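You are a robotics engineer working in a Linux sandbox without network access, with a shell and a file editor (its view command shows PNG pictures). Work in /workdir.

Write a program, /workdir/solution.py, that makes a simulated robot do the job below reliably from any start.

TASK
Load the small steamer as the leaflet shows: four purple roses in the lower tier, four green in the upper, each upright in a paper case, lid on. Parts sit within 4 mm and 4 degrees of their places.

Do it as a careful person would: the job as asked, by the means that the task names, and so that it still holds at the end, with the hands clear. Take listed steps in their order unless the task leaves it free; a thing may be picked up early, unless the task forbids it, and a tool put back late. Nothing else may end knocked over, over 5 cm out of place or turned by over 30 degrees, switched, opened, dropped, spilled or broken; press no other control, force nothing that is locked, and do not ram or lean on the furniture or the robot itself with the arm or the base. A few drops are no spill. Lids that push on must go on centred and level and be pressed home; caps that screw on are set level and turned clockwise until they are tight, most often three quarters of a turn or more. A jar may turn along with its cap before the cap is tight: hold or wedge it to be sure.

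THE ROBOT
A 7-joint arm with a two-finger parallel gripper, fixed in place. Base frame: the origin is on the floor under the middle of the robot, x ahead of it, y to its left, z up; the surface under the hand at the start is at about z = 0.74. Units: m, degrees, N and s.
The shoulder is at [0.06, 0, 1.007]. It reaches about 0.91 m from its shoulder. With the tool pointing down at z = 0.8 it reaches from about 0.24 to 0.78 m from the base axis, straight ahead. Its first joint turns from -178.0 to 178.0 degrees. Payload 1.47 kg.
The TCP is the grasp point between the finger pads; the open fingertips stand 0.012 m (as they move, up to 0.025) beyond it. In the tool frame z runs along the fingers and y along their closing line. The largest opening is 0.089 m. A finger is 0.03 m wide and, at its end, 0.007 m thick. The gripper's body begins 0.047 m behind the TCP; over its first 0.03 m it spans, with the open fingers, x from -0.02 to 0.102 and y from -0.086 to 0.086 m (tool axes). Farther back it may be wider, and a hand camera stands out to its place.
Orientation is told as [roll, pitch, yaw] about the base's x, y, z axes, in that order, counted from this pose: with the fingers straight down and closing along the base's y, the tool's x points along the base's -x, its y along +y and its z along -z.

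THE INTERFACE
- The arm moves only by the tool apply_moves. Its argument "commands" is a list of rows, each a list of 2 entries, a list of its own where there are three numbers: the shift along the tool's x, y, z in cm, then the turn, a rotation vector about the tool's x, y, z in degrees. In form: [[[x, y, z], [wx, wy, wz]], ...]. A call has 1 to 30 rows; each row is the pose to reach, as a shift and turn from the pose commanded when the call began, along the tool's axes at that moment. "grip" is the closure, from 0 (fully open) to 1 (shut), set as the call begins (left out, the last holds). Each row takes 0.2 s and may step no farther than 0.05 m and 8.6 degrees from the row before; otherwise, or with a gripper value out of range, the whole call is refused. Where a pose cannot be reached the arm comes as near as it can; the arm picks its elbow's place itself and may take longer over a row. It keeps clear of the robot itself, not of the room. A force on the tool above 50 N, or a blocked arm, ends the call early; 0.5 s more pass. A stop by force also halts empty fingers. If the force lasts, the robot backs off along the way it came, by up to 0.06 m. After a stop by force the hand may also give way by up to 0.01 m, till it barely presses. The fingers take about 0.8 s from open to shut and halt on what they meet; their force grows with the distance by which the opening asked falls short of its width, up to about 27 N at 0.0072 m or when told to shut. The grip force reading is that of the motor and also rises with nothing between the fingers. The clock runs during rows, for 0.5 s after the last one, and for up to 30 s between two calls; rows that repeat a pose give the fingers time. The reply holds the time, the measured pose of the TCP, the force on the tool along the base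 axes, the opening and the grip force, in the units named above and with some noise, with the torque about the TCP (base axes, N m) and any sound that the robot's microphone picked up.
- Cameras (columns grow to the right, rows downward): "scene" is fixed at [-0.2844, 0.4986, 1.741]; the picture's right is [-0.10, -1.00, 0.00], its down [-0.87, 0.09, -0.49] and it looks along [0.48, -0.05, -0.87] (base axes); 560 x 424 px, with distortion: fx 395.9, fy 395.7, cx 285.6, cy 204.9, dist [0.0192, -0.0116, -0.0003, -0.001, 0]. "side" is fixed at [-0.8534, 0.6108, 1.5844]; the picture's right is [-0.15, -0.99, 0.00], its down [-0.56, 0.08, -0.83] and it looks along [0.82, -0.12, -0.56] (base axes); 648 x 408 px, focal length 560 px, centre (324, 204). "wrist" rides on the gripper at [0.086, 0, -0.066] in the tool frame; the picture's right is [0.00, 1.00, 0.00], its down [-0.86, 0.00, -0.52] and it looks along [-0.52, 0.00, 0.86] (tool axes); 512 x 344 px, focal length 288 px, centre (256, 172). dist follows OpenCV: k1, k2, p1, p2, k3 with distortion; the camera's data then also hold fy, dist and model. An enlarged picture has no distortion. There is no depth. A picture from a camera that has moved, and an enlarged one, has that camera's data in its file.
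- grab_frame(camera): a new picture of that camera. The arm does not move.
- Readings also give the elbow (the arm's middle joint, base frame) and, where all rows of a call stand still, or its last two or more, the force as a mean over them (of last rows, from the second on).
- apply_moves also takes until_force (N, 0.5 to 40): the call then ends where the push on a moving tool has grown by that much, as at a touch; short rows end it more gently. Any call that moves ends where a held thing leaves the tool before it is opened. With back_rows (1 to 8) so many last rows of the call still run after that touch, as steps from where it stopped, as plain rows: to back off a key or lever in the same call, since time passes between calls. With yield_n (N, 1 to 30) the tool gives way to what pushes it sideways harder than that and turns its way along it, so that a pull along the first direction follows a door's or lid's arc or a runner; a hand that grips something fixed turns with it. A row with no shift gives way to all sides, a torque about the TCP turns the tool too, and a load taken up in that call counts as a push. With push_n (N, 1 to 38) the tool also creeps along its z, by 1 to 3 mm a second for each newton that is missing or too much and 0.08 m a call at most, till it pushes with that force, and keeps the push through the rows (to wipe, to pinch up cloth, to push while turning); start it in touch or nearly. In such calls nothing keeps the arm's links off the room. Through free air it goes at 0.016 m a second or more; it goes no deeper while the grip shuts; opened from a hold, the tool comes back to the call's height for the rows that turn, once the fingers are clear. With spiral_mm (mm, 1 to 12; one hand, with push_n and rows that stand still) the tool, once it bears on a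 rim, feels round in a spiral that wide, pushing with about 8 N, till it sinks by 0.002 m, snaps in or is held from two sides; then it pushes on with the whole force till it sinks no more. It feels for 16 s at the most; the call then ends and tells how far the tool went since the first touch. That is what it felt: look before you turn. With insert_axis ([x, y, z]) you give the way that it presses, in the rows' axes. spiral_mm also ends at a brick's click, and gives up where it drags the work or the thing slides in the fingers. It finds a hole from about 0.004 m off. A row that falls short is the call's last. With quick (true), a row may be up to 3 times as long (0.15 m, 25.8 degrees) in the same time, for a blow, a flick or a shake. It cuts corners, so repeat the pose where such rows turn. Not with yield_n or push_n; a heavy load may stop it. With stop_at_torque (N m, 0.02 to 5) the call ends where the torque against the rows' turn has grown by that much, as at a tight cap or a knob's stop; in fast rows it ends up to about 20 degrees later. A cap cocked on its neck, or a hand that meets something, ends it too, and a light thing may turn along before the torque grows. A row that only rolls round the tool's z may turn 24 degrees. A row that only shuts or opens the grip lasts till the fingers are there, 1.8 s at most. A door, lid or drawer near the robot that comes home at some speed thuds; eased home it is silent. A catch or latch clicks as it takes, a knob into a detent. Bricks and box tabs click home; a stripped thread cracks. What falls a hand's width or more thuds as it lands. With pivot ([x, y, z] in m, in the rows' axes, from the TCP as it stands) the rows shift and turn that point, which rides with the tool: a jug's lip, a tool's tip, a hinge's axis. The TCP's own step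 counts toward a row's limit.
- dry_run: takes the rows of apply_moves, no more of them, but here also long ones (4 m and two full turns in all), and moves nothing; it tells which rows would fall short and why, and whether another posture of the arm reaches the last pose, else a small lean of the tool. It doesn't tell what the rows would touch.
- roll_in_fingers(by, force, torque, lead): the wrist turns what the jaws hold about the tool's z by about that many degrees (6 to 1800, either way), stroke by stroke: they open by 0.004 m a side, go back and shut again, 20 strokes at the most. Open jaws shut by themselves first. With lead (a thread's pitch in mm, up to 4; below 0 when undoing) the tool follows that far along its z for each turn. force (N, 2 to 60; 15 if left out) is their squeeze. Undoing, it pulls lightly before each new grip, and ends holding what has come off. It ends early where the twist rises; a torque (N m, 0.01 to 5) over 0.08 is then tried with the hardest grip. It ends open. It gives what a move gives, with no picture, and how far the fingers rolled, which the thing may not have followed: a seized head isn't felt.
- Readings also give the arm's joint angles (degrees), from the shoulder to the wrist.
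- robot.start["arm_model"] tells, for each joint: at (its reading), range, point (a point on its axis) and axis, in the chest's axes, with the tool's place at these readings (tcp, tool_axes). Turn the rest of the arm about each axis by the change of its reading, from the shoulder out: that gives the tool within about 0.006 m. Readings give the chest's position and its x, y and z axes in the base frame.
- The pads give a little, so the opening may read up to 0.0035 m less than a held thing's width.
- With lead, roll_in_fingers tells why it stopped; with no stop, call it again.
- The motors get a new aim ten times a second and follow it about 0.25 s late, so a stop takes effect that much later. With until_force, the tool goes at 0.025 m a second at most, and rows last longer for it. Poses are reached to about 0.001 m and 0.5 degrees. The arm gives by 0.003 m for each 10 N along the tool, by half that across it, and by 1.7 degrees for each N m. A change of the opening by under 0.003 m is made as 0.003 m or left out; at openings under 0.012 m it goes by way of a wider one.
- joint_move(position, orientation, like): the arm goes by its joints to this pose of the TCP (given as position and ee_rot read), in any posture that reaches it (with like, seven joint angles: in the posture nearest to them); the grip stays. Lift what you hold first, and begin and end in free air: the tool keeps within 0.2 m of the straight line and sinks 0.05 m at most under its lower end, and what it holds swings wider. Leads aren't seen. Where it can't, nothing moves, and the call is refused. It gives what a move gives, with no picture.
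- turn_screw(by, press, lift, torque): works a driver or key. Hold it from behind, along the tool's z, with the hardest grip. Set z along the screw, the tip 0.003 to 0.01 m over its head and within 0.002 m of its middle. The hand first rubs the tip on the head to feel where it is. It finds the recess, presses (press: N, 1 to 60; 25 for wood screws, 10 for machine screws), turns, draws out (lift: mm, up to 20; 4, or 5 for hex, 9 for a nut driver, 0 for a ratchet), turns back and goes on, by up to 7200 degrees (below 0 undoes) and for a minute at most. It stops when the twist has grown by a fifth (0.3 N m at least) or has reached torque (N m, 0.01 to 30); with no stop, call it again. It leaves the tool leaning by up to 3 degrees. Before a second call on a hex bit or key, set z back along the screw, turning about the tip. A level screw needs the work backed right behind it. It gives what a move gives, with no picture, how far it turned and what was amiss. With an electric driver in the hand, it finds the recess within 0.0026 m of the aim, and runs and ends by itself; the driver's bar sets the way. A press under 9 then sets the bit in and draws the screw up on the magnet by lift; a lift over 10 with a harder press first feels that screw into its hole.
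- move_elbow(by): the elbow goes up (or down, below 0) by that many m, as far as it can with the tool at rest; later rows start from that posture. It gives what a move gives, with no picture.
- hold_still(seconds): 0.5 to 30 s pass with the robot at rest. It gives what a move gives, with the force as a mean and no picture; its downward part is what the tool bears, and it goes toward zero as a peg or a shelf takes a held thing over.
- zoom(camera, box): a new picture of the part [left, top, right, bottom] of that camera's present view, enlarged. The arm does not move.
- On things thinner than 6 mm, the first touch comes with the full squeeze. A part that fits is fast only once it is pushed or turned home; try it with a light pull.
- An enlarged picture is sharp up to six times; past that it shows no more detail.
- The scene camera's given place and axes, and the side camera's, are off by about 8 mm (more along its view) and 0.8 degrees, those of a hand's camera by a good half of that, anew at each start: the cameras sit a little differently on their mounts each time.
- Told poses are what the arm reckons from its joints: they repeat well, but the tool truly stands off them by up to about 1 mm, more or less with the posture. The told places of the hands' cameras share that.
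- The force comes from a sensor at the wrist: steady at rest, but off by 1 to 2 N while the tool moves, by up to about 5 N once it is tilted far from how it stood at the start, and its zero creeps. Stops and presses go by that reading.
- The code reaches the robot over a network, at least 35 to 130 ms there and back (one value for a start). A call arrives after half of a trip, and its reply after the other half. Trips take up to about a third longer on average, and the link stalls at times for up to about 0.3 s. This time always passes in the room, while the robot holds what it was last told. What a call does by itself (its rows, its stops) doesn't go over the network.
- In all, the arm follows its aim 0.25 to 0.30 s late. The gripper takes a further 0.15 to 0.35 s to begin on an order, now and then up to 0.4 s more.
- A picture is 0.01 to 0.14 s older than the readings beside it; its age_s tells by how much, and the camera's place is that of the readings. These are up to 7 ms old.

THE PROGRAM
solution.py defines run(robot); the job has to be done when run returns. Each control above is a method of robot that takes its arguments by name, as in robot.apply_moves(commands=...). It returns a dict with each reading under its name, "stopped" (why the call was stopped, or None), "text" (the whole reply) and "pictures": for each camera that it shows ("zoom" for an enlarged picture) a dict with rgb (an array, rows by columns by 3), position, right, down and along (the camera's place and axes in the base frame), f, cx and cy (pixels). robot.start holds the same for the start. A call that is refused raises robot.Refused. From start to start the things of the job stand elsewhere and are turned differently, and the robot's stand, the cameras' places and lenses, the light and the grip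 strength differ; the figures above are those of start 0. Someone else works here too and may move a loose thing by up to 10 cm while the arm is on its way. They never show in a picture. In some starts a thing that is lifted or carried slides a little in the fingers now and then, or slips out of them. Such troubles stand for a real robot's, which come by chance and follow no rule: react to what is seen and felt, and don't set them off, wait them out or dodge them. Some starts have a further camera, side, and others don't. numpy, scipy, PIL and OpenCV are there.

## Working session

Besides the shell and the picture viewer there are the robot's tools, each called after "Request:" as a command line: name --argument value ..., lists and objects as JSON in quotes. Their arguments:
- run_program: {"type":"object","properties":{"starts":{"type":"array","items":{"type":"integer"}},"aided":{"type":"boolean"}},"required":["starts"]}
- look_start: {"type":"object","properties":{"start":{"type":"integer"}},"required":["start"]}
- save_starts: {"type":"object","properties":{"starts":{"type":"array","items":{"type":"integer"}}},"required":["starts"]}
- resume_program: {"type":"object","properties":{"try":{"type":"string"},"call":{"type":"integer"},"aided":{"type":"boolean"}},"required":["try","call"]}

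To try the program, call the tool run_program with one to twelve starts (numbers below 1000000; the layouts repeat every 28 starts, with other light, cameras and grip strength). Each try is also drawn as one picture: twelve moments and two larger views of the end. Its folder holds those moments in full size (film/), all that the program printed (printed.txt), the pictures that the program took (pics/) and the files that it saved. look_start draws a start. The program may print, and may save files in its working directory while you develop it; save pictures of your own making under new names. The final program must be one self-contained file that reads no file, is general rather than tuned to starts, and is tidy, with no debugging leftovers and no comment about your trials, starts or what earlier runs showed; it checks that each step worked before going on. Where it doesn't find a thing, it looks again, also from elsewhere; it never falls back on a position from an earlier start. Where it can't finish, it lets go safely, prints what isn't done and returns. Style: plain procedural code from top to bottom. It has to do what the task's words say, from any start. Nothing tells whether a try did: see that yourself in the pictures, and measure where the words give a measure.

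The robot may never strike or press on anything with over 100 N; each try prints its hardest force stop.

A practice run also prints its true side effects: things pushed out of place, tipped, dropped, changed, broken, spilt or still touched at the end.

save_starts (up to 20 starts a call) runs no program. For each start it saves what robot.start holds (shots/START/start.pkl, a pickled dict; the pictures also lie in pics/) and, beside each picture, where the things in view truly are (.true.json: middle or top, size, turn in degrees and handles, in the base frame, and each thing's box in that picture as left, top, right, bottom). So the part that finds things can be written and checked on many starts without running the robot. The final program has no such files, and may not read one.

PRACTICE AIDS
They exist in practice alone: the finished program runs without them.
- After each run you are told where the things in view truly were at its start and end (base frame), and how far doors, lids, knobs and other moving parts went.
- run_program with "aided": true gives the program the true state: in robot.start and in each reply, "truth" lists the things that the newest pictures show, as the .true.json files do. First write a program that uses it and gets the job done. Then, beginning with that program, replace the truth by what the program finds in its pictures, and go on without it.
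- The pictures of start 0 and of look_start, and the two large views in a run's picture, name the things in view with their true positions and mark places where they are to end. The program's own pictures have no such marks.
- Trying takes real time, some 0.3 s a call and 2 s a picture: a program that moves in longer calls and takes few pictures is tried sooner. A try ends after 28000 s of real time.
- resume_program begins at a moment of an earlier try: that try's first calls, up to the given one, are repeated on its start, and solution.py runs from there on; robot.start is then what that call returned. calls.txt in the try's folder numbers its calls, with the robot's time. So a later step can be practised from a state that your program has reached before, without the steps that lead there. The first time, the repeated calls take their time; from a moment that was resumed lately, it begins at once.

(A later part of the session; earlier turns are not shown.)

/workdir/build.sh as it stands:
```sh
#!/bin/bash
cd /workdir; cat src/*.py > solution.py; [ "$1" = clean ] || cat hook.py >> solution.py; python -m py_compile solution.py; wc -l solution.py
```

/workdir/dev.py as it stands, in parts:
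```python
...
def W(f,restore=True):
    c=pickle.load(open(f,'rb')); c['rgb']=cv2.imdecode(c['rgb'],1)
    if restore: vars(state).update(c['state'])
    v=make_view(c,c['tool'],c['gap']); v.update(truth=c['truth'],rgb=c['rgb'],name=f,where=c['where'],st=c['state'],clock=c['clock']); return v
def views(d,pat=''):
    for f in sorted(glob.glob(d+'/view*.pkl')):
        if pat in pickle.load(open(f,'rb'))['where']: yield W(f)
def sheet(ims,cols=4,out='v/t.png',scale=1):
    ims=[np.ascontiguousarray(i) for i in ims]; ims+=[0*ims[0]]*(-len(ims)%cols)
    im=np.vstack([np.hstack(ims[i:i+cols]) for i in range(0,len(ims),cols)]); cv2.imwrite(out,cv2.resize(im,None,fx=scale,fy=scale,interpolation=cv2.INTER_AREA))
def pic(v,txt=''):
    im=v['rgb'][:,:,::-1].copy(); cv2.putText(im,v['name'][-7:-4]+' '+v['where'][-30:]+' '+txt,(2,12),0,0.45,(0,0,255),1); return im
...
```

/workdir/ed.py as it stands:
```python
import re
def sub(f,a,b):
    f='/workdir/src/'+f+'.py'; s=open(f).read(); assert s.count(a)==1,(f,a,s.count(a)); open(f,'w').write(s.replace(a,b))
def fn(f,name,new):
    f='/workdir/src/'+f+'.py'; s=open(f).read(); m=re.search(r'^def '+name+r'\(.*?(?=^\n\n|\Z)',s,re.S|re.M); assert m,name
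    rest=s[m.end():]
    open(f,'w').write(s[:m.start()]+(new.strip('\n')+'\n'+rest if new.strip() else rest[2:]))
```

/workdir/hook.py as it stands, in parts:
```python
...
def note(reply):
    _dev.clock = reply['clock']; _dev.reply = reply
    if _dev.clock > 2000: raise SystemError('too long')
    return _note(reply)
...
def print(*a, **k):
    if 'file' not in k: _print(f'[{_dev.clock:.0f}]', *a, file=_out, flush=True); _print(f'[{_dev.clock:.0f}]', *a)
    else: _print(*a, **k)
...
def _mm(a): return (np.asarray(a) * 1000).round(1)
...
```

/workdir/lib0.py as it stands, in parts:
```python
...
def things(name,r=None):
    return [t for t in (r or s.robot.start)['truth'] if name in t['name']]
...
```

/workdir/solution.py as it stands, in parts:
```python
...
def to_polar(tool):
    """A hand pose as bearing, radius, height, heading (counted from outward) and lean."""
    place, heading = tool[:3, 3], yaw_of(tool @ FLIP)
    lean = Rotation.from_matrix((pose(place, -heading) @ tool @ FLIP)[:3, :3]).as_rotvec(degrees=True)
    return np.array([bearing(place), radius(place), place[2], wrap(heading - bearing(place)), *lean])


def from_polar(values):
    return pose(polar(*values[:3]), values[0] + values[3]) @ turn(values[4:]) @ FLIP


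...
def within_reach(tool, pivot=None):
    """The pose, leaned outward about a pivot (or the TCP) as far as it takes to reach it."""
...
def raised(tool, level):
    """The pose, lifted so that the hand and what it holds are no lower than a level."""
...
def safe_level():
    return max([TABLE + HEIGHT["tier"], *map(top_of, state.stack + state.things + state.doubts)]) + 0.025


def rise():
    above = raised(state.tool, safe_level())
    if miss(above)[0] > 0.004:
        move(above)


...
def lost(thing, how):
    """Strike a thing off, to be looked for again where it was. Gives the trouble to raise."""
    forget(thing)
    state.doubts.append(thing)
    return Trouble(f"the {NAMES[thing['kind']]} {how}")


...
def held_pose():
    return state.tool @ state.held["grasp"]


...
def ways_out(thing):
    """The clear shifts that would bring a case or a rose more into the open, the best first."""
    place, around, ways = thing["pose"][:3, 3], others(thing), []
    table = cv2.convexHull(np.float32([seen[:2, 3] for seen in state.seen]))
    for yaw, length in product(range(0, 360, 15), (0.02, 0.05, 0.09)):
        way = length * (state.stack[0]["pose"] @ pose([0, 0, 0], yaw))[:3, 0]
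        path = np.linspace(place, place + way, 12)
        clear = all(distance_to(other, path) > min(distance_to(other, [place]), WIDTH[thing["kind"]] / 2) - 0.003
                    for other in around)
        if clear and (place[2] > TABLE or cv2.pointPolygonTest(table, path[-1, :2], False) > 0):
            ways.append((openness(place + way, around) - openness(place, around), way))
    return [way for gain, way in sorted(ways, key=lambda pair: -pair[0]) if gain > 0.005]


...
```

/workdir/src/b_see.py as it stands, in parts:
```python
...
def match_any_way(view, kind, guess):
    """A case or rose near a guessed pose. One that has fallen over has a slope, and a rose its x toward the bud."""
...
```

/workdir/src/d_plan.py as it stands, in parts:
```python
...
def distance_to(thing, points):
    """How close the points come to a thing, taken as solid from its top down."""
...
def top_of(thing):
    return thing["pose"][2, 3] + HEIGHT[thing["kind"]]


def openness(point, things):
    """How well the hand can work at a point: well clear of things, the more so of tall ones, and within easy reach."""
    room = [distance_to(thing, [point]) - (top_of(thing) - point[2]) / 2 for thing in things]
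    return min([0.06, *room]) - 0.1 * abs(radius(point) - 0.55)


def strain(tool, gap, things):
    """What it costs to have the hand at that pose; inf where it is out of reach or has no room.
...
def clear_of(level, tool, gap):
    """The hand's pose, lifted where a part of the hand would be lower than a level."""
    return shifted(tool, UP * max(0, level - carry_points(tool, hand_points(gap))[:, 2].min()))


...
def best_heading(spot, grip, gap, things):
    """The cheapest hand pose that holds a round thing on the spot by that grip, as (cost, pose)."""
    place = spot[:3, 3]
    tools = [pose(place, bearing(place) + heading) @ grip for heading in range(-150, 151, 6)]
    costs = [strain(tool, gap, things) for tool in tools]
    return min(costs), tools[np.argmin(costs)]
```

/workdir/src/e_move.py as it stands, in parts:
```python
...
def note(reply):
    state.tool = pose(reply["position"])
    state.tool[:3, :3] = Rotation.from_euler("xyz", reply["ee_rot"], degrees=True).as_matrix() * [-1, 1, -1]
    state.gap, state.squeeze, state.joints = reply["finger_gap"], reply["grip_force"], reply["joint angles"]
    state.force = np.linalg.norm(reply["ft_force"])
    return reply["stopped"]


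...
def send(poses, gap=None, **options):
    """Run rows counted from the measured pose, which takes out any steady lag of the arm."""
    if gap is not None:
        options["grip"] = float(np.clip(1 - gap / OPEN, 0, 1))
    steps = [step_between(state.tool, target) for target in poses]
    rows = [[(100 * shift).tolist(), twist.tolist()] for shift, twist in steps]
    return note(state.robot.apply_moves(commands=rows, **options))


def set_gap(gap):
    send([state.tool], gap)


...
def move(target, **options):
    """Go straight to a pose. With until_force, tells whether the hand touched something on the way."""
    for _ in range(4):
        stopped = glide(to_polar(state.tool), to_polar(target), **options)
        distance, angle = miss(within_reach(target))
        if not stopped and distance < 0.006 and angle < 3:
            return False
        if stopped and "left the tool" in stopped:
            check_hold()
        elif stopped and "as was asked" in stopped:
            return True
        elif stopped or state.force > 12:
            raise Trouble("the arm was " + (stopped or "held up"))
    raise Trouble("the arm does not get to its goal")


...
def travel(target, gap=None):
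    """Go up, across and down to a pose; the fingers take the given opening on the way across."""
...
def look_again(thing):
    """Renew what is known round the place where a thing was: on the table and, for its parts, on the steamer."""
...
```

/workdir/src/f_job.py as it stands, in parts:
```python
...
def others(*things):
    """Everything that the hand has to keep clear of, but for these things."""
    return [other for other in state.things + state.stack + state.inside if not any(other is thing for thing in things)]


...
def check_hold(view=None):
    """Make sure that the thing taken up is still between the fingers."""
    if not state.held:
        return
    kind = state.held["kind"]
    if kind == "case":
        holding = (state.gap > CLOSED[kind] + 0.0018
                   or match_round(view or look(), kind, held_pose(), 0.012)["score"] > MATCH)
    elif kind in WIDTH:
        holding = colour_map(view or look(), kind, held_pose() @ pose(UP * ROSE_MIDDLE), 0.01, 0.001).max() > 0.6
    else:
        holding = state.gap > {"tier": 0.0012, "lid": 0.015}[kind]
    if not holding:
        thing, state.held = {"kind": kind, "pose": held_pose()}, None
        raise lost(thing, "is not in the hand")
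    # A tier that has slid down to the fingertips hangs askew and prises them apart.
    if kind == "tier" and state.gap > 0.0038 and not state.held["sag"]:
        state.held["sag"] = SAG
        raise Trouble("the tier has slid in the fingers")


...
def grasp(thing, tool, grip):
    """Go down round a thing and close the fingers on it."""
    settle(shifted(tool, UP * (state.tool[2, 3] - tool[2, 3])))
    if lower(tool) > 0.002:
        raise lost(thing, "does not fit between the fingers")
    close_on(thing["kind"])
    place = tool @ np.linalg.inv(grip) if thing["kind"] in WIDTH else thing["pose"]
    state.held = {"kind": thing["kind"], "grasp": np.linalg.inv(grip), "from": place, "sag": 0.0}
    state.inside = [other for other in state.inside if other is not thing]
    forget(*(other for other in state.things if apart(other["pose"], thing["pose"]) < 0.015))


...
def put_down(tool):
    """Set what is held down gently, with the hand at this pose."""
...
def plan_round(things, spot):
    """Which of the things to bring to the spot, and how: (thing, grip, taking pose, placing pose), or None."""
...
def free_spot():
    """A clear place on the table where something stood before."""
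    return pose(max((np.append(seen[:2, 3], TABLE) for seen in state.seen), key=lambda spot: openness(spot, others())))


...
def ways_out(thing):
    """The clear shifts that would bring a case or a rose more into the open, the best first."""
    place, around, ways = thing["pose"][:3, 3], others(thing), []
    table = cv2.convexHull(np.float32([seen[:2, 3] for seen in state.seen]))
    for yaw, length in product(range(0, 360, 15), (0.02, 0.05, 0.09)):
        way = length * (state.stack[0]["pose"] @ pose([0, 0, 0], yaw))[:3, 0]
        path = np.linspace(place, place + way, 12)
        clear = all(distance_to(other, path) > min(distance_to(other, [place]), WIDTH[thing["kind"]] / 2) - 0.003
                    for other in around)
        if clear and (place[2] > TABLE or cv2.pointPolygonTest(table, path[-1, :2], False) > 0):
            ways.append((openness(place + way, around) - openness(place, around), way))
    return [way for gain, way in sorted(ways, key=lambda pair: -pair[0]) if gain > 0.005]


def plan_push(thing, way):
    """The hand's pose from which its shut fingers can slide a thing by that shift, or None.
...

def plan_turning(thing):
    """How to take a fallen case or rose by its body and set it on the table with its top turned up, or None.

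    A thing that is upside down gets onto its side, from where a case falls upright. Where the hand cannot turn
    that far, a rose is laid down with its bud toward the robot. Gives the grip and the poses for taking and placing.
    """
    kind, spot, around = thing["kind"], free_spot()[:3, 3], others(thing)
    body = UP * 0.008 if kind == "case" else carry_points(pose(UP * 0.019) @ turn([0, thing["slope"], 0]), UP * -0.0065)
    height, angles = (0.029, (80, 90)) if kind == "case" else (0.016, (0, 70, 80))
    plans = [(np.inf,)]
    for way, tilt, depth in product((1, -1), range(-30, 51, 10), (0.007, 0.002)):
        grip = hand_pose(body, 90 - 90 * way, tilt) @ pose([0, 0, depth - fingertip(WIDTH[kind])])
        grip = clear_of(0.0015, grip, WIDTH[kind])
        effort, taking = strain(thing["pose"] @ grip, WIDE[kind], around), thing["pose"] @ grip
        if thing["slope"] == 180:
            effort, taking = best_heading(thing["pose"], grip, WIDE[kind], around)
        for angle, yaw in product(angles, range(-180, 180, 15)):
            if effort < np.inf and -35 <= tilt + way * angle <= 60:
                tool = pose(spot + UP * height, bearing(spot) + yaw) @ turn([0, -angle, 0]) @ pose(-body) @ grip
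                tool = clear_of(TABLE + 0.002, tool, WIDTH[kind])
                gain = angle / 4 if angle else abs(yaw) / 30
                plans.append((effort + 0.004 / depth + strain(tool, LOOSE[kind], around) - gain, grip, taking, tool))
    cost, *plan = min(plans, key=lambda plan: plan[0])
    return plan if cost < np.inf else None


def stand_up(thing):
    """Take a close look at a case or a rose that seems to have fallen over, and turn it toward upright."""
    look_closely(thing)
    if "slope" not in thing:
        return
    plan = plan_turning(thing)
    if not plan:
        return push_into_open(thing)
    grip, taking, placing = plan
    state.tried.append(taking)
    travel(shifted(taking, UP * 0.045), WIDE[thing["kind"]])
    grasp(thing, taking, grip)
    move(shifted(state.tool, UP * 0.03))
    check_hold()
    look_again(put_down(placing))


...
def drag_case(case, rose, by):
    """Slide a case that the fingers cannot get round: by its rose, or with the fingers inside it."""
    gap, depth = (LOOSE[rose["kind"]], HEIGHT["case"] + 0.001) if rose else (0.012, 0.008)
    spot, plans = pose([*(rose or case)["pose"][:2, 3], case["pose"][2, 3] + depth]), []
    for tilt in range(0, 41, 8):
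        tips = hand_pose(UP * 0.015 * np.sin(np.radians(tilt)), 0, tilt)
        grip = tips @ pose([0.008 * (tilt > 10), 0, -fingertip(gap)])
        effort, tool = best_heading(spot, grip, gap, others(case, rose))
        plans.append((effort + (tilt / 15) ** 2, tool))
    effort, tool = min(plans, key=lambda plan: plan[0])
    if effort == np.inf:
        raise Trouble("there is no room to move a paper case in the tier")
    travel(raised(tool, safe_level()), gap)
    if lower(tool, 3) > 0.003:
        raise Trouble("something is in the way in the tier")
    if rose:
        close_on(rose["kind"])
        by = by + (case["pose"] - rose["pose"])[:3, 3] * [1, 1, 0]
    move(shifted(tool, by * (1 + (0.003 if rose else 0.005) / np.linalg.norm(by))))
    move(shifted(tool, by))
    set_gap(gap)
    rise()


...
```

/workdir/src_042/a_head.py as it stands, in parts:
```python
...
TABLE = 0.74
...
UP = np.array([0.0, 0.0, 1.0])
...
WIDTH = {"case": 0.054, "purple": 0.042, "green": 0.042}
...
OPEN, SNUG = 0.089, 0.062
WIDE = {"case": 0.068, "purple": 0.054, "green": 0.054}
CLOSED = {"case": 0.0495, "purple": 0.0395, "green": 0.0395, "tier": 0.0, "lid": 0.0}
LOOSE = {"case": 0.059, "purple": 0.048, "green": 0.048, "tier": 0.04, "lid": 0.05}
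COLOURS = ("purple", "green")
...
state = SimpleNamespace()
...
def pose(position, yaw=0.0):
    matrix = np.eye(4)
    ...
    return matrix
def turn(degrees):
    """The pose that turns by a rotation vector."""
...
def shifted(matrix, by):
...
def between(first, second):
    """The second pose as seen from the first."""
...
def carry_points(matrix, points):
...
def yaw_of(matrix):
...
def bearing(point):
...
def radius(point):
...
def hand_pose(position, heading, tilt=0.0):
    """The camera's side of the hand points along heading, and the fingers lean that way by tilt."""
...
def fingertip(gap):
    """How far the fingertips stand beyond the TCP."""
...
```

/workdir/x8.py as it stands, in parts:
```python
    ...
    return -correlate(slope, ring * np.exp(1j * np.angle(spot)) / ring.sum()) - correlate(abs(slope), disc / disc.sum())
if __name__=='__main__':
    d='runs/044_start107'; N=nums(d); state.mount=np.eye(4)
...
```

```bash
cd /workdir && ./L 046_start107 1100 1230 | cut -c1-170; python - <<'EOF'
from dev import *
vs=list(views('runs/046_start107')); print([(v['name'][-7:-4],v['where']) for v in vs])
sheet([pic(v) for v in vs if 'search' not in v['where']][:12],4,scale=0.8)
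EOF
```

```text
[1104] one/inspect/inspect/look_at/travel/move 22 p [6. 0.] [571. 986.] err [ 0.7 -0.6 -0.6] 0.2 gap 0.0888 0.1 F [0.7, -0.4, -0.2] 
[1104] VIEW 0 one/inspect/inspect/look_at
[1106] one/do_next_chore/bring/locate/search/travel/move 8 p [6. 0.] [ 530. 1080.] err [ 0. -0. -0.3] 0.3 gap 0.0888 0.1 F [0.2, -0.1, -0.7] 
[1106] VIEW 1 one/do_next_chore/bring/locate/search
[1109] one/do_next_chore/bring/locate/search/travel/move 10 p [-14. -0.] [ 529. 1080.] err [-1. -0.7 0.4] 0.3 gap 0.0888 0.1 F [0.1, 0.1, 0.0] 
[1109] VIEW 2 one/do_next_chore/bring/locate/search
[1112] one/do_next_chore/bring/locate/search/travel/move 10 p [-34. -0.] [ 529. 1080.] err [-0.6 0.8 0.3] 0.3 gap 0.0888 0.0 F [0.0, -0.3, -0.6] 
[1112] VIEW 3 one/do_next_chore/bring/locate/search
[1115] one/do_next_chore/bring/locate/search/travel/move 10 p [-54. 0.] [ 531. 1081.] err [ 0.6 -0.2 0.6] 0.4 gap 0.0888 0.0 F [0.2, -0.3, -0.4] 
[1115] VIEW 4 one/do_next_chore/bring/locate/search
[1118] one/do_next_chore/bring/locate/search/travel/move 10 p [-74. -0.] [ 530. 1081.] err [-0.2 -0.1 0.8] 0.3 gap 0.0888 0.0 F [0.0, 0.1, -0.2] 
[1118] VIEW 5 one/do_next_chore/bring/locate/search
[1122] one/do_next_chore/bring/locate/search/travel/move 18 p [-24. -0.] [ 530. 1080.] err [ 0.2 0.5 -0.2] 0.3 gap 0.0888 0.0 F [-0.2, -0.2, 0.0] 
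[1126] one/do_next_chore/bring/locate/search/travel/move 18 p [26. -0.] [ 528. 1081.] err [-2.5 0. 0.6] 0.1 gap 0.0888 0.1 F [0.2, 0.3, -0.4] 
[1126] VIEW 6 one/do_next_chore/bring/locate/search
[1129] one/do_next_chore/bring/stand_up/look_closely/look_at/travel/move 9 p [20. 0.] [507. 962.] err [ 0.7 0.1 -0.5] 0.5 gap 0.0888 0.1 F [0.0, 0.3, 0.0] 
[1129] VIEW 7 one/do_next_chore/bring/stand_up/look_closely/look_at
[1134] one/do_next_chore/bring/stand_up/travel/move 18 p [21. 71.] [516. 966.] err [-0.4 0.6 0.6] 0.3 gap 0.0676 0.0 F [-0.2, -0.1, 0.2] 
[1140] one/do_next_chore/bring/stand_up/travel/move 9 p [21. 71.] [516. 813.] err [ 0.1 -1.1 -0.3] 0.1 gap 0.0676 0.0 F [0.0, -0.2, 0.1] 
[1142] one/do_next_chore/bring/stand_up/grasp/settle/move 2 p [21. 71.] [516. 813.] err [-0.1 0.7 0.1] 0.1 gap 0.0676 0.1 F [-0.2, 0.0, 0.1] 
[1144] one/do_next_chore/bring/stand_up/grasp/lower/move 6 p [21. 71.] [516. 771.] err [-0.2 -0.3 0.2] 0.1 gap 0.0676 0.0 F [0.2, -0.3, 0.3] 
[1145] one/do_next_chore/bring/stand_up/grasp/lower/move 3 p [21. 71.] [516. 768.] err [-0.1 0.3 -0.2] 0.4 gap 0.0676 0.1 F [-0.2, 0.0, 0.0] 
[1147] one/do_next_chore/bring/stand_up/grasp/close_on/set_gap 1 p [21. 71.] [516. 768.] err [0. 0. 0.] 0.0 gap 0.0516 4.5 F [-0.1, 0.0, -0.1] 
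[1150] one/do_next_chore/bring/stand_up/move 7 p [21. 71.] [516. 798.] err [-0.3 0.2 0.2] 0.1 gap 0.0516 4.6 F [0.0, -0.3, 0.0] 
[1154] one/do_next_chore/bring/stand_up/put_down/travel/rise/move 15 p [21. 71.] [516. 976.] err [ 0.4 0.2 -0.2] 0.1 gap 0.0516 5.4 F [0.2, 0.0, -0.1] 
[1158] one/do_next_chore/bring/stand_up/put_down/travel/move 27 p [ 61. -46.] [555. 981.] err [ 44.5 -26.5 -1.2] 14.2 gap 0.0496 0.1 F [0.1, 0.1, -1.0] stopped in row 21:
[1158] VIEW 8 one/do_next_chore/bring/stand_up/put_down/travel/move/check_hold
[1158] Setback: the paper case is not in the hand
[1160] rerise/move 6 p [ 61. -46.] [ 555. 1038.] err [0.1 0. 0.4] 0.1 gap 0.0496 0.0 F [0.2, 0.0, -0.8] 
[1163] relook_again/look_at/travel/move 12 p [59. 0.] [565. 975.] err [ 0.1 -0.4 0.1] 0.4 gap 0.0888 0.1 F [0.2, 0.6, 0.3] 
[1164] VIEW 9 relook_again/look_at
[1169] one/inspect/inspect/look_at/travel/move 20 p [6. 0.] [573. 988.] err [0.4 0.6 0.4] 0.5 gap 0.0888 0.1 F [-0.1, -0.4, -0.1] 
[1169] VIEW 10 one/inspect/inspect/look_at
[1175] one/do_next_chore/bring/take_round/travel/move 24 p [57. 61.] [510. 964.] err [1. 0.7 0.8] 0.6 gap 0.0676 0.0 F [0.5, 0.3, 0.3] 
[1182] one/do_next_chore/bring/take_round/travel/move 9 p [57. 61.] [509. 815.] err [-0.4 -0.1 0.5] 0.2 gap 0.0676 0.1 F [0.4, 0.2, 0.3] 
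[1182] VIEW 11 one/do_next_chore/bring/take_round
[1183] one/do_next_chore/bring/take_round/grasp/settle/move 2 p [57. 61.] [510. 815.] err [-0.1 -0.4 -0.3] 0.2 gap 0.0676 0.0 F [0.2, 0.1, 0.4] 
[1186] one/do_next_chore/bring/take_round/grasp/lower/move 6 p [57. 61.] [510. 773.] err [ 0.7 -0. -0. ] 0.3 gap 0.0676 0.1 F [0.1, 0.3, 0.8] 
[1187] one/do_next_chore/bring/take_round/grasp/lower/move 3 p [57. 61.] [510. 769.] err [-0.5 0.5 -0.5] 0.2 gap 0.0676 0.0 F [-0.1, 0.2, 0.3] 
[1188] one/do_next_chore/bring/take_round/grasp/close_on/set_gap 1 p [57. 61.] [510. 770.] err [0.1 0.1 0.4] 0.0 gap 0.0524 8.3 F [0.0, 0.1, 0.4] 
[1192] one/do_next_chore/bring/take_round/move 7 p [57. 61.] [510. 800.] err [-0.1 -0.3 0.7] 0.0 gap 0.0524 8.8 F [0.4, 0.4, 0.1] 
[1192] VIEW 12 one/do_next_chore/bring/take_round
[1195] one/do_next_chore/bring/set_round/travel/rise/move 15 p [57. 61.] [510. 978.] err [-0.1 0.6 0.1] 0.0 gap 0.052 6.7 F [0.2, 0.9, 0.0] 
[1201] one/do_next_chore/bring/set_round/travel/move 27 p [ 30. -39.] [539. 977.] err [-0.4 -0.1 -0.3] 0.4 gap 0.052 6.9 F [0.1, 0.2, -0.3] 
[1207] one/do_next_chore/bring/set_round/travel/move 27 p [ 3. -139.] [568. 978.] err [-0.9 -0.3 -0. ] 0.2 gap 0.052 6.4 F [-0.1, 0.5, 0.6] 
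[1207] VIEW 13 one/do_next_chore/bring/set_round
[1209] one/do_next_chore/bring/set_round/settle/move 6 p [ 3. -139.] [566. 960.] err [ 0. -0.4 0.2] 0.2 gap 0.052 6.4 F [0.1, 0.1, 0.3] 
[1213] one/do_next_chore/bring/set_round/lower/move 9 p [ 3. -139.] [566. 899.] err [0. 0.3 0.1] 0.2 gap 0.052 7.0 F [0.2, -0.1, 0.9] 
[1214] one/do_next_chore/bring/set_round/lower/move 3 p [ 3. -138.] [566. 896.] err [-0.6 -0.2 0.1] 0.3 gap 0.052 6.8 F [-0.1, 0.1, 0.2] 
[1215] one/do_next_chore/bring/set_round/release/release/set_gap 1 p [ 3. -138.] [566. 896.] err [0. 0. 0.1] 0.0 gap 0.0584 0.0 F [-0.1, 0.1, 0.3] 
[1217] one/do_next_chore/bring/set_round/release/release/rise/move 7 p [ 3. -138.] [566. 972.] err [ 0.5 -0.2 -0. ] 0.1 gap 0.0584 0.1 F [0.1, 0.2, 0.2] 
[1224] one/inspect/inspect/look_at/travel/move 30 p [ 6. -0.] [573. 986.] err [ 0. 0.6 -0.6] 0.4 gap 0.0884 0.0 F [0.0, -0.3, -0.3] 
[1224] VIEW 14 one/inspect/inspect/look_at
[1224] RESULT True
[('000', 'one/inspect/inspect/look_at'), ('001', 'one/do_next_chore/bring/locate/search'), ('002', 'one/do_next_chore/bring/locate/search'), ('003', 'one/do_next_chore/bring/locate/search'), ('004', 'one/do_next_chore/bring/locate/search'), ('005', 'one/do_next_chore/bring/locate/search'), ('006', 'one/do_next_chore/bring/locate/search'), ('007', 'one/do_next_chore/bring/stand_up/look_closely/look_at'), ('008', 'one/do_next_chore/bring/stand_up/put_down/travel/move/check_hold'), ('009', 'recover/look_again/look_at'), ('010', 'one/inspect/inspect/look_at'), ('011', 'one/do_next_chore/bring/take_round'), ('012', 'one/do_next_chore/bring/take_round'), ('013', 'one/do_next_chore/bring/set_round'), ('014', 'one/inspect/inspect/look_at')]
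```

View /workdir/v/t.png

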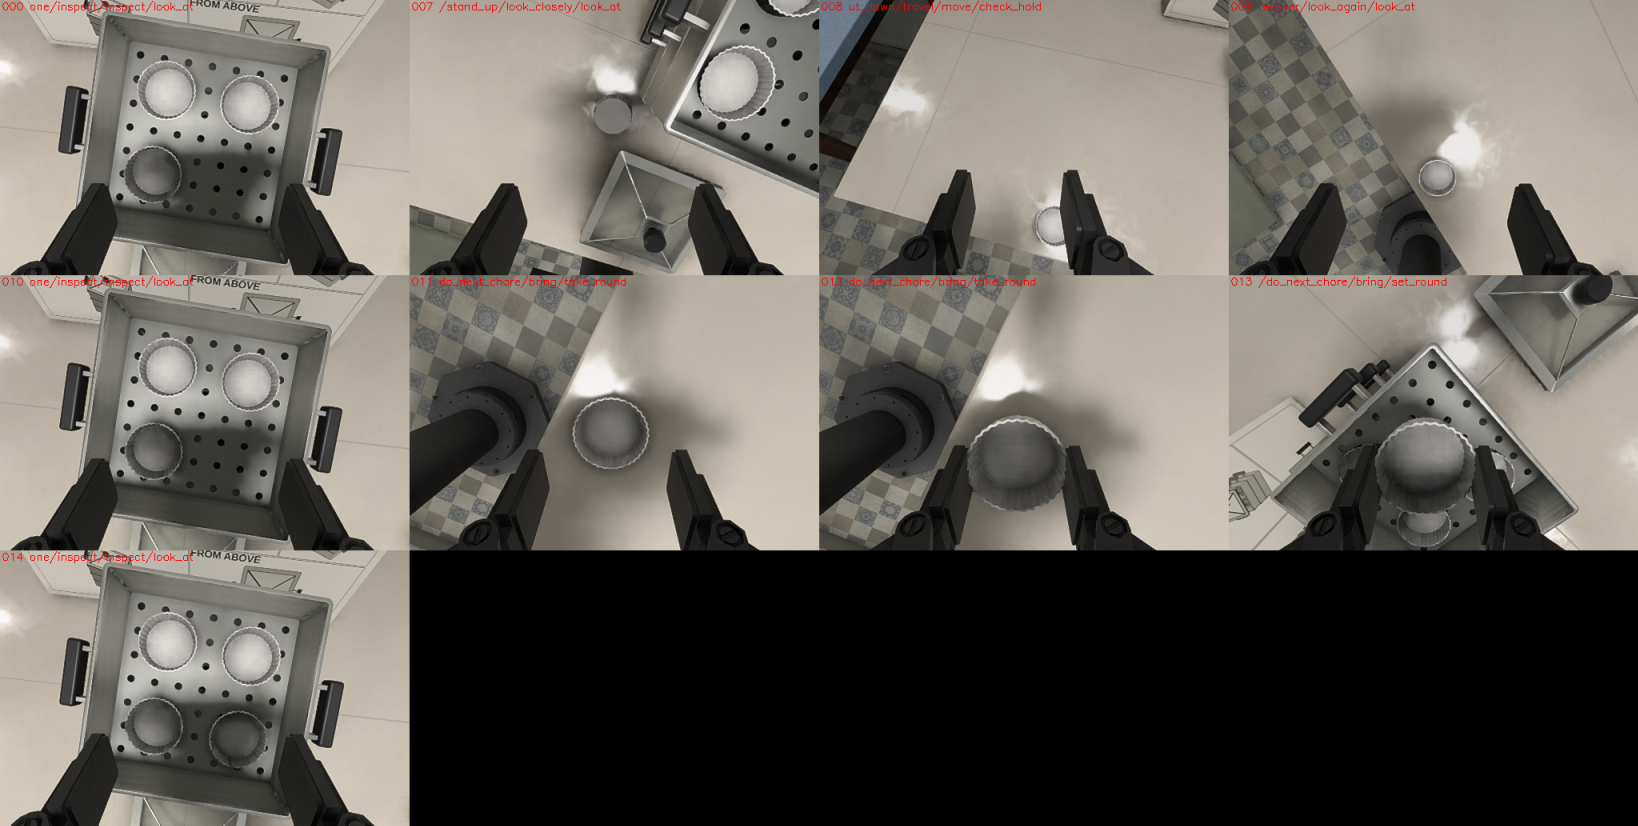

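```bash
cd /workdir && python - <<'EOF'
from dev import *
vs=list(views('runs/045_start111','look_closely')); v=W(vs[0]['name']); 
r=[t for t in state.things if t['kind']=='purple'][0]; r.update(match_any_way(v,'purple',r['pose'])); print(r['pose'][:3,3],yaw_of(r['pose']),r.get('slope'),r['score'])
for t in others(r): print(t['kind'],t['pose'][:3,3]*1000,round(yaw_of(t['pose'])),round(distance_to(t,[r['pose'][:3,3]]),3))
t0=time.time(); ws=ways_out(r); print(np.array(ws)*1000,time.time()-t0)
sheet([pic(v) for v in vs[:2]],2)
EOF
```

```text
[ 0.55 -0.2   0.74] -109.99999999999999 112 0.93914753
tier [ 619.5 -338.2  740. ] 92 0.035
green [ 448.3 -562.5  740. ] 0 0.354
lid [ 405.53 -100.8   740.  ] -1 0.062
green [ 454.43 -327.27  740.  ] 0 0.138
green [ 404.93 -474.98  740.  ] 0 0.289
green [ 357.21 -247.48  740.  ] 0 0.18
pan [ 619.15 -104.42  740.  ] 174 0.019
tier [ 619.15 -104.42  789.5 ] 174 0.019
case [583.52 -62.1  804.5 ] 174 0.117
case [ 576.41 -139.83  804.5 ] 174 0.04
case [662.71 -69.94 804.5 ] 174 0.145
case [ 654.18 -149.09  804.5 ] 174 0.088
purple [ 575.67 -140.78  807.5 ] 174 0.045
purple [ 653.41 -148.92  807.5 ] 174 0.093
purple [662.85 -70.76 807.5 ] 174 0.151
[[-69.9  -56.69   0.  ]
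 [-82.19 -36.66   0.  ]
 [-88.88 -14.14   0.  ]
 [-38.84 -31.49   0.  ]
 [-45.66 -20.37   0.  ]
 [ -2.08 -19.89   0.  ]
 [  3.14 -19.75   0.  ]
 [ -7.15 -18.68   0.  ]
 [  8.15 -18.27   0.  ]
 [-11.74 -16.19   0.  ]
 [ 12.6  -15.53   0.  ]
 [-15.53 -12.6    0.  ]
 [ 16.19 -11.74   0.  ]
 [-49.38  -7.86   0.  ]
 [-18.27  -8.15   0.  ]] 0.027338027954101562
```

View /workdir/v/t.png

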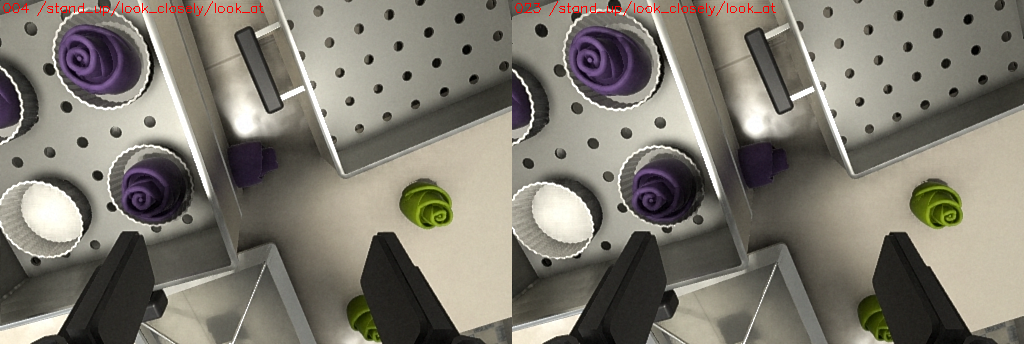

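```bash
cd /workdir && nproc && cat > cov.py <<'EOF'
from dev import *
from multiprocessing import Pool
v=W(sorted(glob.glob('runs/045_start111/view*.pkl'))[4]); base=dict(vars(state))
def scene(tiers,spare):
    vars(state).update(base); state.inside=[]; state.tried=[]
    state.things=[t for t in base['things'] if t['kind']=='lid' or (spare and t['kind']=='tier')]
    state.stack=list(base['stack'])+([{'kind':'tier','pose':shifted(base['stack'][1]['pose'],UP*0.0615)}] if tiers==2 else [])
def test(a):
    tiers,spare,kind,slope,x,y,yaw=a; scene(tiers,spare)
    t={'kind':kind,'pose':pose([x,y,TABLE],yaw)}
    if slope: t['slope']=slope
    def dist(o):
        l=abs(between(o['pose'],t['pose'])[:2,3]); return l.max()-0.087
    if min(dist(o) for o in others())<WIDTH[kind]/2-0.004: return -1
    state.things.append(t)
    if (plan_turning(t) if slope else plan_round([t],free_spot())): return 0
    return 1 if any(plan_push(t,w) is not None for w in ways_out(t)) else 2
if __name__=='__main__':
    rng=np.random.default_rng(0); ims=[]
    for tiers,spare,kind,slope in eval(sys.argv[1]):
        pan=base['stack'][0]['pose']; pts=[]
        for gapw in (0.0,0.015,0.04):
            h=0.087+WIDTH[kind]/2-0.003+gapw
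            for s in np.arange(-h,h+.001,0.03): pts+=[(h,s),(s,h),(s,-h)] if s>-0.06 else [(h,s)]
        A=[(tiers,spare,kind,slope,*carry_points(pan,[x,y,0])[:2],rng.uniform(0,360)) for x,y in pts]
        t0=time.time(); R=Pool(4).map(test,A,1); print(tiers,spare,kind,slope,[R.count(k) for k in (0,1,2)],round(time.time()-t0))
        im=np.full((400,400,3),255,np.uint8); Q=lambda p:(int(200-(p[1]+.104)*900),int(130-(p[0]-.619)*900)); scene(tiers,spare)
        for o in others(): cv2.polylines(im,[np.array([Q(carry_points(o['pose'],[.086*a,.086*b,0])) for a,b in[(1,1),(1,-1),(-1,-1),(-1,1)]])],True,0)
        for a,r in zip(A,R):
            if r>=0: cv2.circle(im,Q(a[4:6]),5,[(0,180,0),(255,100,0),(0,0,255)][r],-1)
        cv2.putText(im,f'{tiers} {spare} {kind} {slope}',(5,15),0,0.5,0); ims.append(im)
    sheet(ims,3)
EOF
export OMP_NUM_THREADS=1 OPENBLAS_NUM_THREADS=1; timeout 560 python cov.py "[(1,0,'purple',112),(2,0,'purple',112),(2,0,'case',180),(2,0,'case',0),(2,0,'purple',0)]"
```

```text
2
1 0 purple 112 [25, 16, 7] 13
2 0 purple 112 [21, 19, 8] 13
2 0 case 180 [42, 0, 0] 9
2 0 case 0 [42, 0, 0] 12
2 0 purple 0 [33, 7, 8] 21
```

View /workdir/v/t.png

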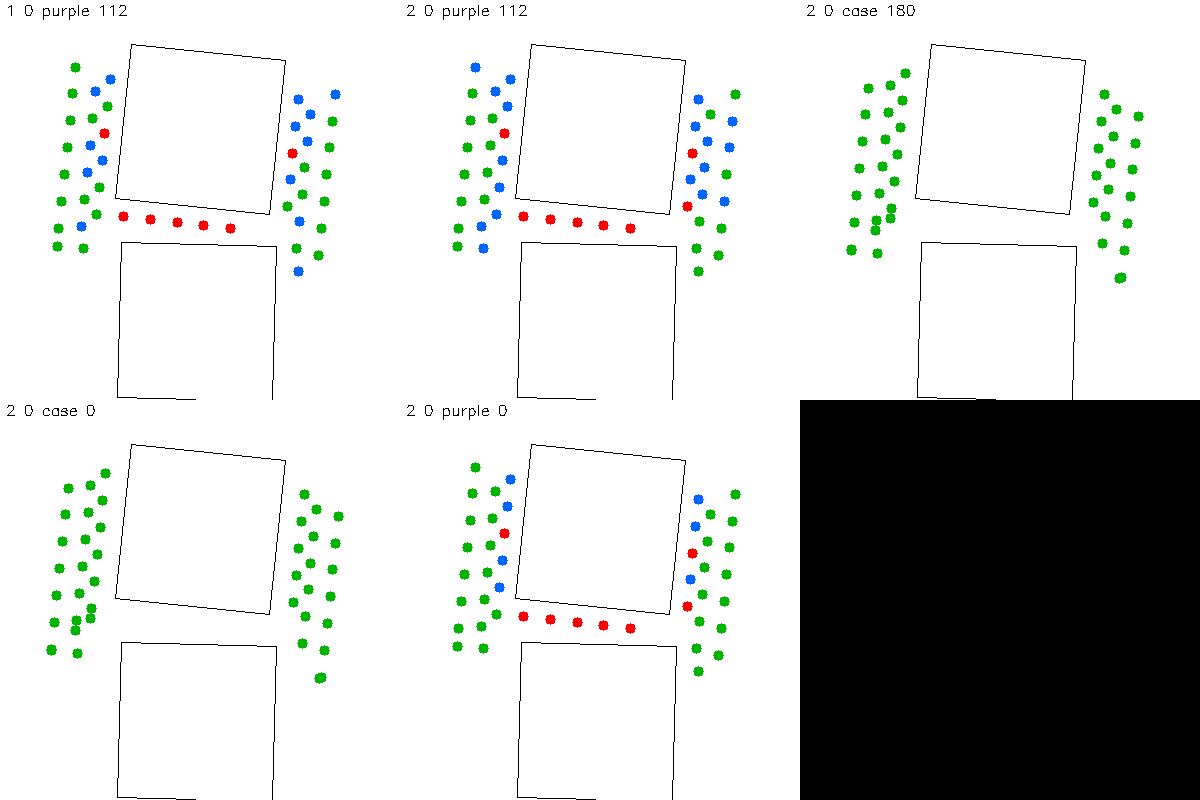

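```bash
cd /workdir && cat > edit3.py <<'EOF'
from ed import *
fn('d_plan','openness','''
def inland(point):
    """How far a point lies inside the part of the table where things have been seen."""
    area = cv2.convexHull(np.float32([seen[:2, 3] for seen in state.seen]))
    return cv2.pointPolygonTest(area, point[:2], True)


def openness(point, things):
    """How well the hand can work at a point: clear of things, the more so of tall ones, and of the table's edge."""
    room = [distance_to(thing, [point]) - (top_of(thing) - point[2]) / 2 for thing in things]
    return min(0.06, inland(point) + 0.02, *room) - 0.1 * abs(radius(point) - 0.52)
''')
sub('f_job','''    table = cv2.convexHull(np.float32([seen[:2, 3] for seen in state.seen]))
''','')
sub('f_job','(0.02, 0.05, 0.09)','(0.02, 0.05, 0.09, 0.14)')
sub('f_job','cv2.pointPolygonTest(table, path[-1, :2], False) > 0','inland(place + way) > 0')
sub('e_move','''        options["grip"] = float(np.clip(1 - gap / OPEN, 0, 1))
''','''        state.asked, options["grip"] = gap, float(np.clip(1 - gap / OPEN, 0, 1))
''')
sub('f_job','''state.gap > CLOSED[kind] + 0.0018
                   or match''','''state.gap > state.asked + 0.0018
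                   or match''')
fn('f_job','close_on','''
def close_on(thing):
    """Close the fingers and let them come to rest, which takes a while on soft dough."""
    kind = thing["kind"]
    # An upturned case is held short of its rim, where it is narrower.
    set_gap(CLOSED[kind] - 0.0015 * (kind == "case" and "slope" in thing))
    for _ in range(4):
        note(state.robot.hold_still(seconds=1.0))
        if kind not in COLOURS or (state.squeeze < 2.5 and abs(state.gap - CLOSED[kind]) < 0.0013):
            break
''')
sub('f_job','close_on(thing["kind"])','close_on(thing)')
sub('f_job','close_on(rose["kind"])','close_on(rose)')
fn('f_job','plan_turning','''
def plan_turning(thing):
    """How to take a fallen case or rose by its body and set it on the table with its top turned up, or None.

    A thing that is upside down gets onto its side, from where a case falls upright. Where the hand cannot turn
    that far, a rose is laid down with its bud toward the robot. Gives the grip and the hand's poses for taking,
    for beginning the turn and for placing.
    """
    kind, spot, around = thing["kind"], free_spot()[:3, 3], others(thing)
    body = UP * 0.008 if kind == "case" else carry_points(pose(UP * 0.019) @ turn([0, thing["slope"], 0]), UP * -0.0065)
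    height, angles = (0.029, (80, 90)) if kind == "case" else (0.016, (0, 70, 80))
    plans = [(np.inf,)]
    for way, tilt, depth in product((1, -1), range(-30, 51, 10), (0.007, 0.002)):
        grip = hand_pose(body, 90 - 90 * way, tilt) @ pose([0, 0, depth - fingertip(WIDTH[kind])])
        grip = clear_of(0.0015, grip, WIDTH[kind])
        effort, taking = strain(thing["pose"] @ grip, WIDE[kind], around), thing["pose"] @ grip
        if thing["slope"] == 180:
            effort, taking = best_heading(thing["pose"], grip, WIDE[kind], around)
        for angle, yaw in product(angles, range(-180, 180, 15)):
            if effort < np.inf and -35 <= tilt + way * angle <= 60:
                tools = [pose(spot + UP * height, bearing(spot) + yaw) @ turn([0, -by, 0]) @ pose(-body) @ grip
                         for by in (0, angle)]
                tools = [clear_of(TABLE + 0.002, tool, WIDTH[kind]) for tool in tools]
                cost = effort + 0.004 / depth + max(strain(tool, LOOSE[kind], around) for tool in tools)
                plans.append((cost - (angle / 4 if angle else abs(yaw) / 30), grip, taking, *tools))
    cost, *plan = min(plans, key=lambda plan: plan[0])
    return plan if cost < np.inf else None
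''')
sub('f_job','''    grip, taking, placing = plan
''','''    grip, taking, turning, placing = plan
''')
sub('f_job','''    check_hold()
    look_again(put_down(placing))
''','''    check_hold()
    travel(shifted(turning, UP * 0.015))
    move(shifted(placing, UP * 0.015))
    look_again(put_down(placing))
''')
EOF
python edit3.py; ./build.sh clean; awk 'length>120{print FILENAME": "FNR}' src/*.py; export OMP_NUM_THREADS=1 OPENBLAS_NUM_THREADS=1; timeout 560 python cov.py "[(1,0,'purple',112),(2,0,'purple',112),(2,0,'purple',180),(2,0,'case',180),(1,1,'case',180),(2,0,'purple',0)]"
```

```text
1562 solution.py
1 0 purple 112 [25, 17, 6] 18
2 0 purple 112 [21, 21, 6] 16
2 0 purple 180 [43, 0, 5] 23
2 0 case 180 [42, 0, 0] 11
1 1 case 180 [26, 1, 8] 11
2 0 purple 0 [33, 9, 6] 28
```

View /workdir/v/t.png

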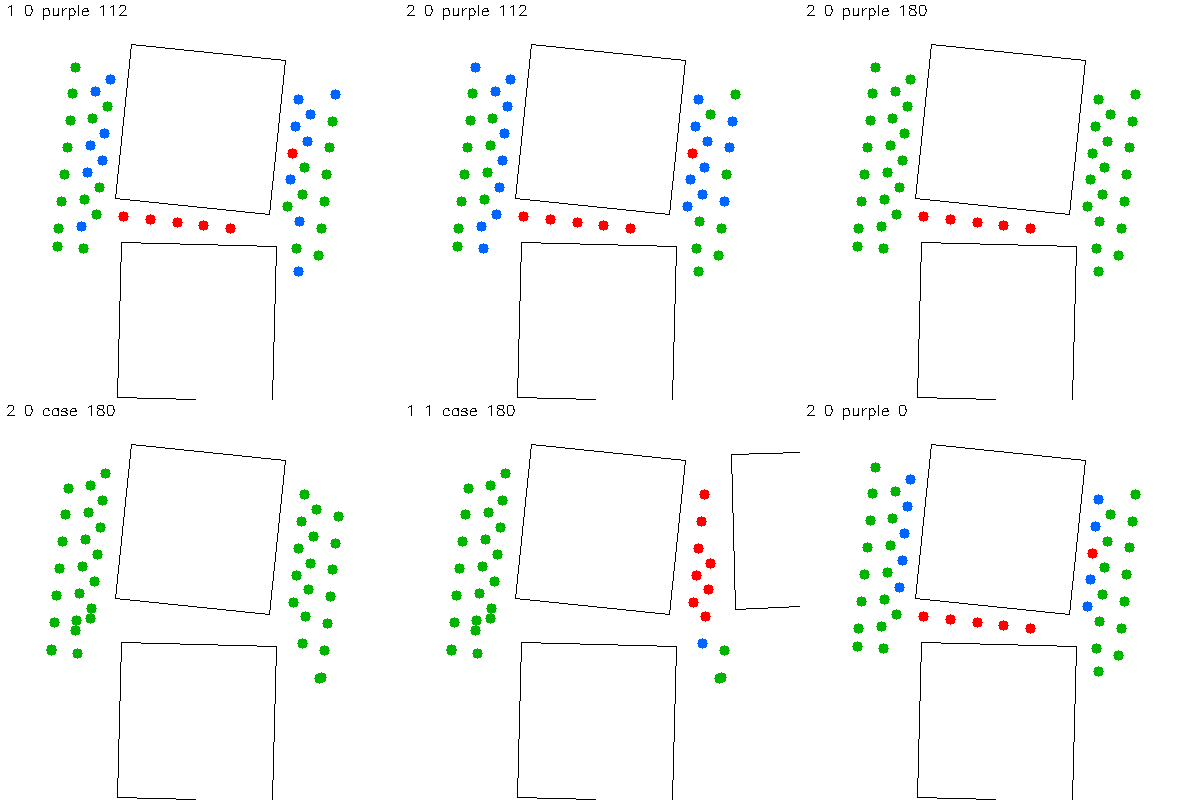

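```bash
cd /workdir && python - <<'EOF'
from ed import *
sub('f_job','if gain > 0.005]','if gain > 0.001]')
EOF
sed -i 's/_dev.clock > 2000/_dev.clock > 3000/' hook.py
cat > x10.py <<'EOF'


_set_round = set_round
def set_round(tool):
    rng = _dev.rng; key = (state.held["kind"] == "case", len(state.stack))
    if _dev.count.get(key, 0) < (1 if key[0] else 2) and rng.random() < 0.5:
        _dev.count[key] = _dev.count.get(key, 0) + 1
        rise(); a, b = to_polar(state.tool), to_polar(raised(tool, safe_level())); ring = rng.uniform(0.095, 0.135)
        T = state.tool
        for s in np.linspace(0, 1, 200):
            T = within_reach(from_polar(a + (b - a) * s))
            if abs(between(state.stack[-1]["pose"], T @ state.held["grasp"])[:2, 3]).max() < ring: break
        c = (T @ state.held["grasp"])[:3, 3]; ang = 0
        for k in range(20):
            ang = rng.choice([-1, 1]) * rng.uniform(20, 70); T2 = pose(c + UP * 0.02) @ turn(T[:3, 1] * ang) @ pose(-c) @ T
            if strain(T2, 0.06, others()) < 8 and -35 < np.degrees(np.arctan2(-T2[2, 0], -T2[2, 2])) * -1 < 60: T = T2; break
        else: ang = 0
        move(raised(T, safe_level())); k = state.held["kind"]
        print("MISCHIEF drop", k, _mm(between(state.stack[0]["pose"], held_pose())[:2, 3]), round(ang))
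        thing = {"kind": k, "pose": held_pose()}; set_gap(LOOSE[k] + 0.004); state.held = None
        raise lost(thing, "was let fall")
    _set_round(tool)
def _trace(name):
    f = globals()[name]
    def g(thing, *a):
        t = thing[0] if isinstance(thing, list) else thing
        print(name, t["kind"], t.get("slope"), _mm(between(state.stack[0]["pose"], t["pose"])[:3, 3]).round())
        return f(thing, *a)
    globals()[name] = g
for _n in ("stand_up", "push_into_open", "move_to_table"): _trace(_n)
_run2 = run
def run(robot):
    _dev.rng = np.random.default_rng(int(np.asarray(robot.start["pictures"]["wrist"]["rgb"]).sum())); _dev.count = {}
    _run2(robot)
EOF
./build.sh; cat x10.py >> solution.py
```

```text
1626 solution.py
```

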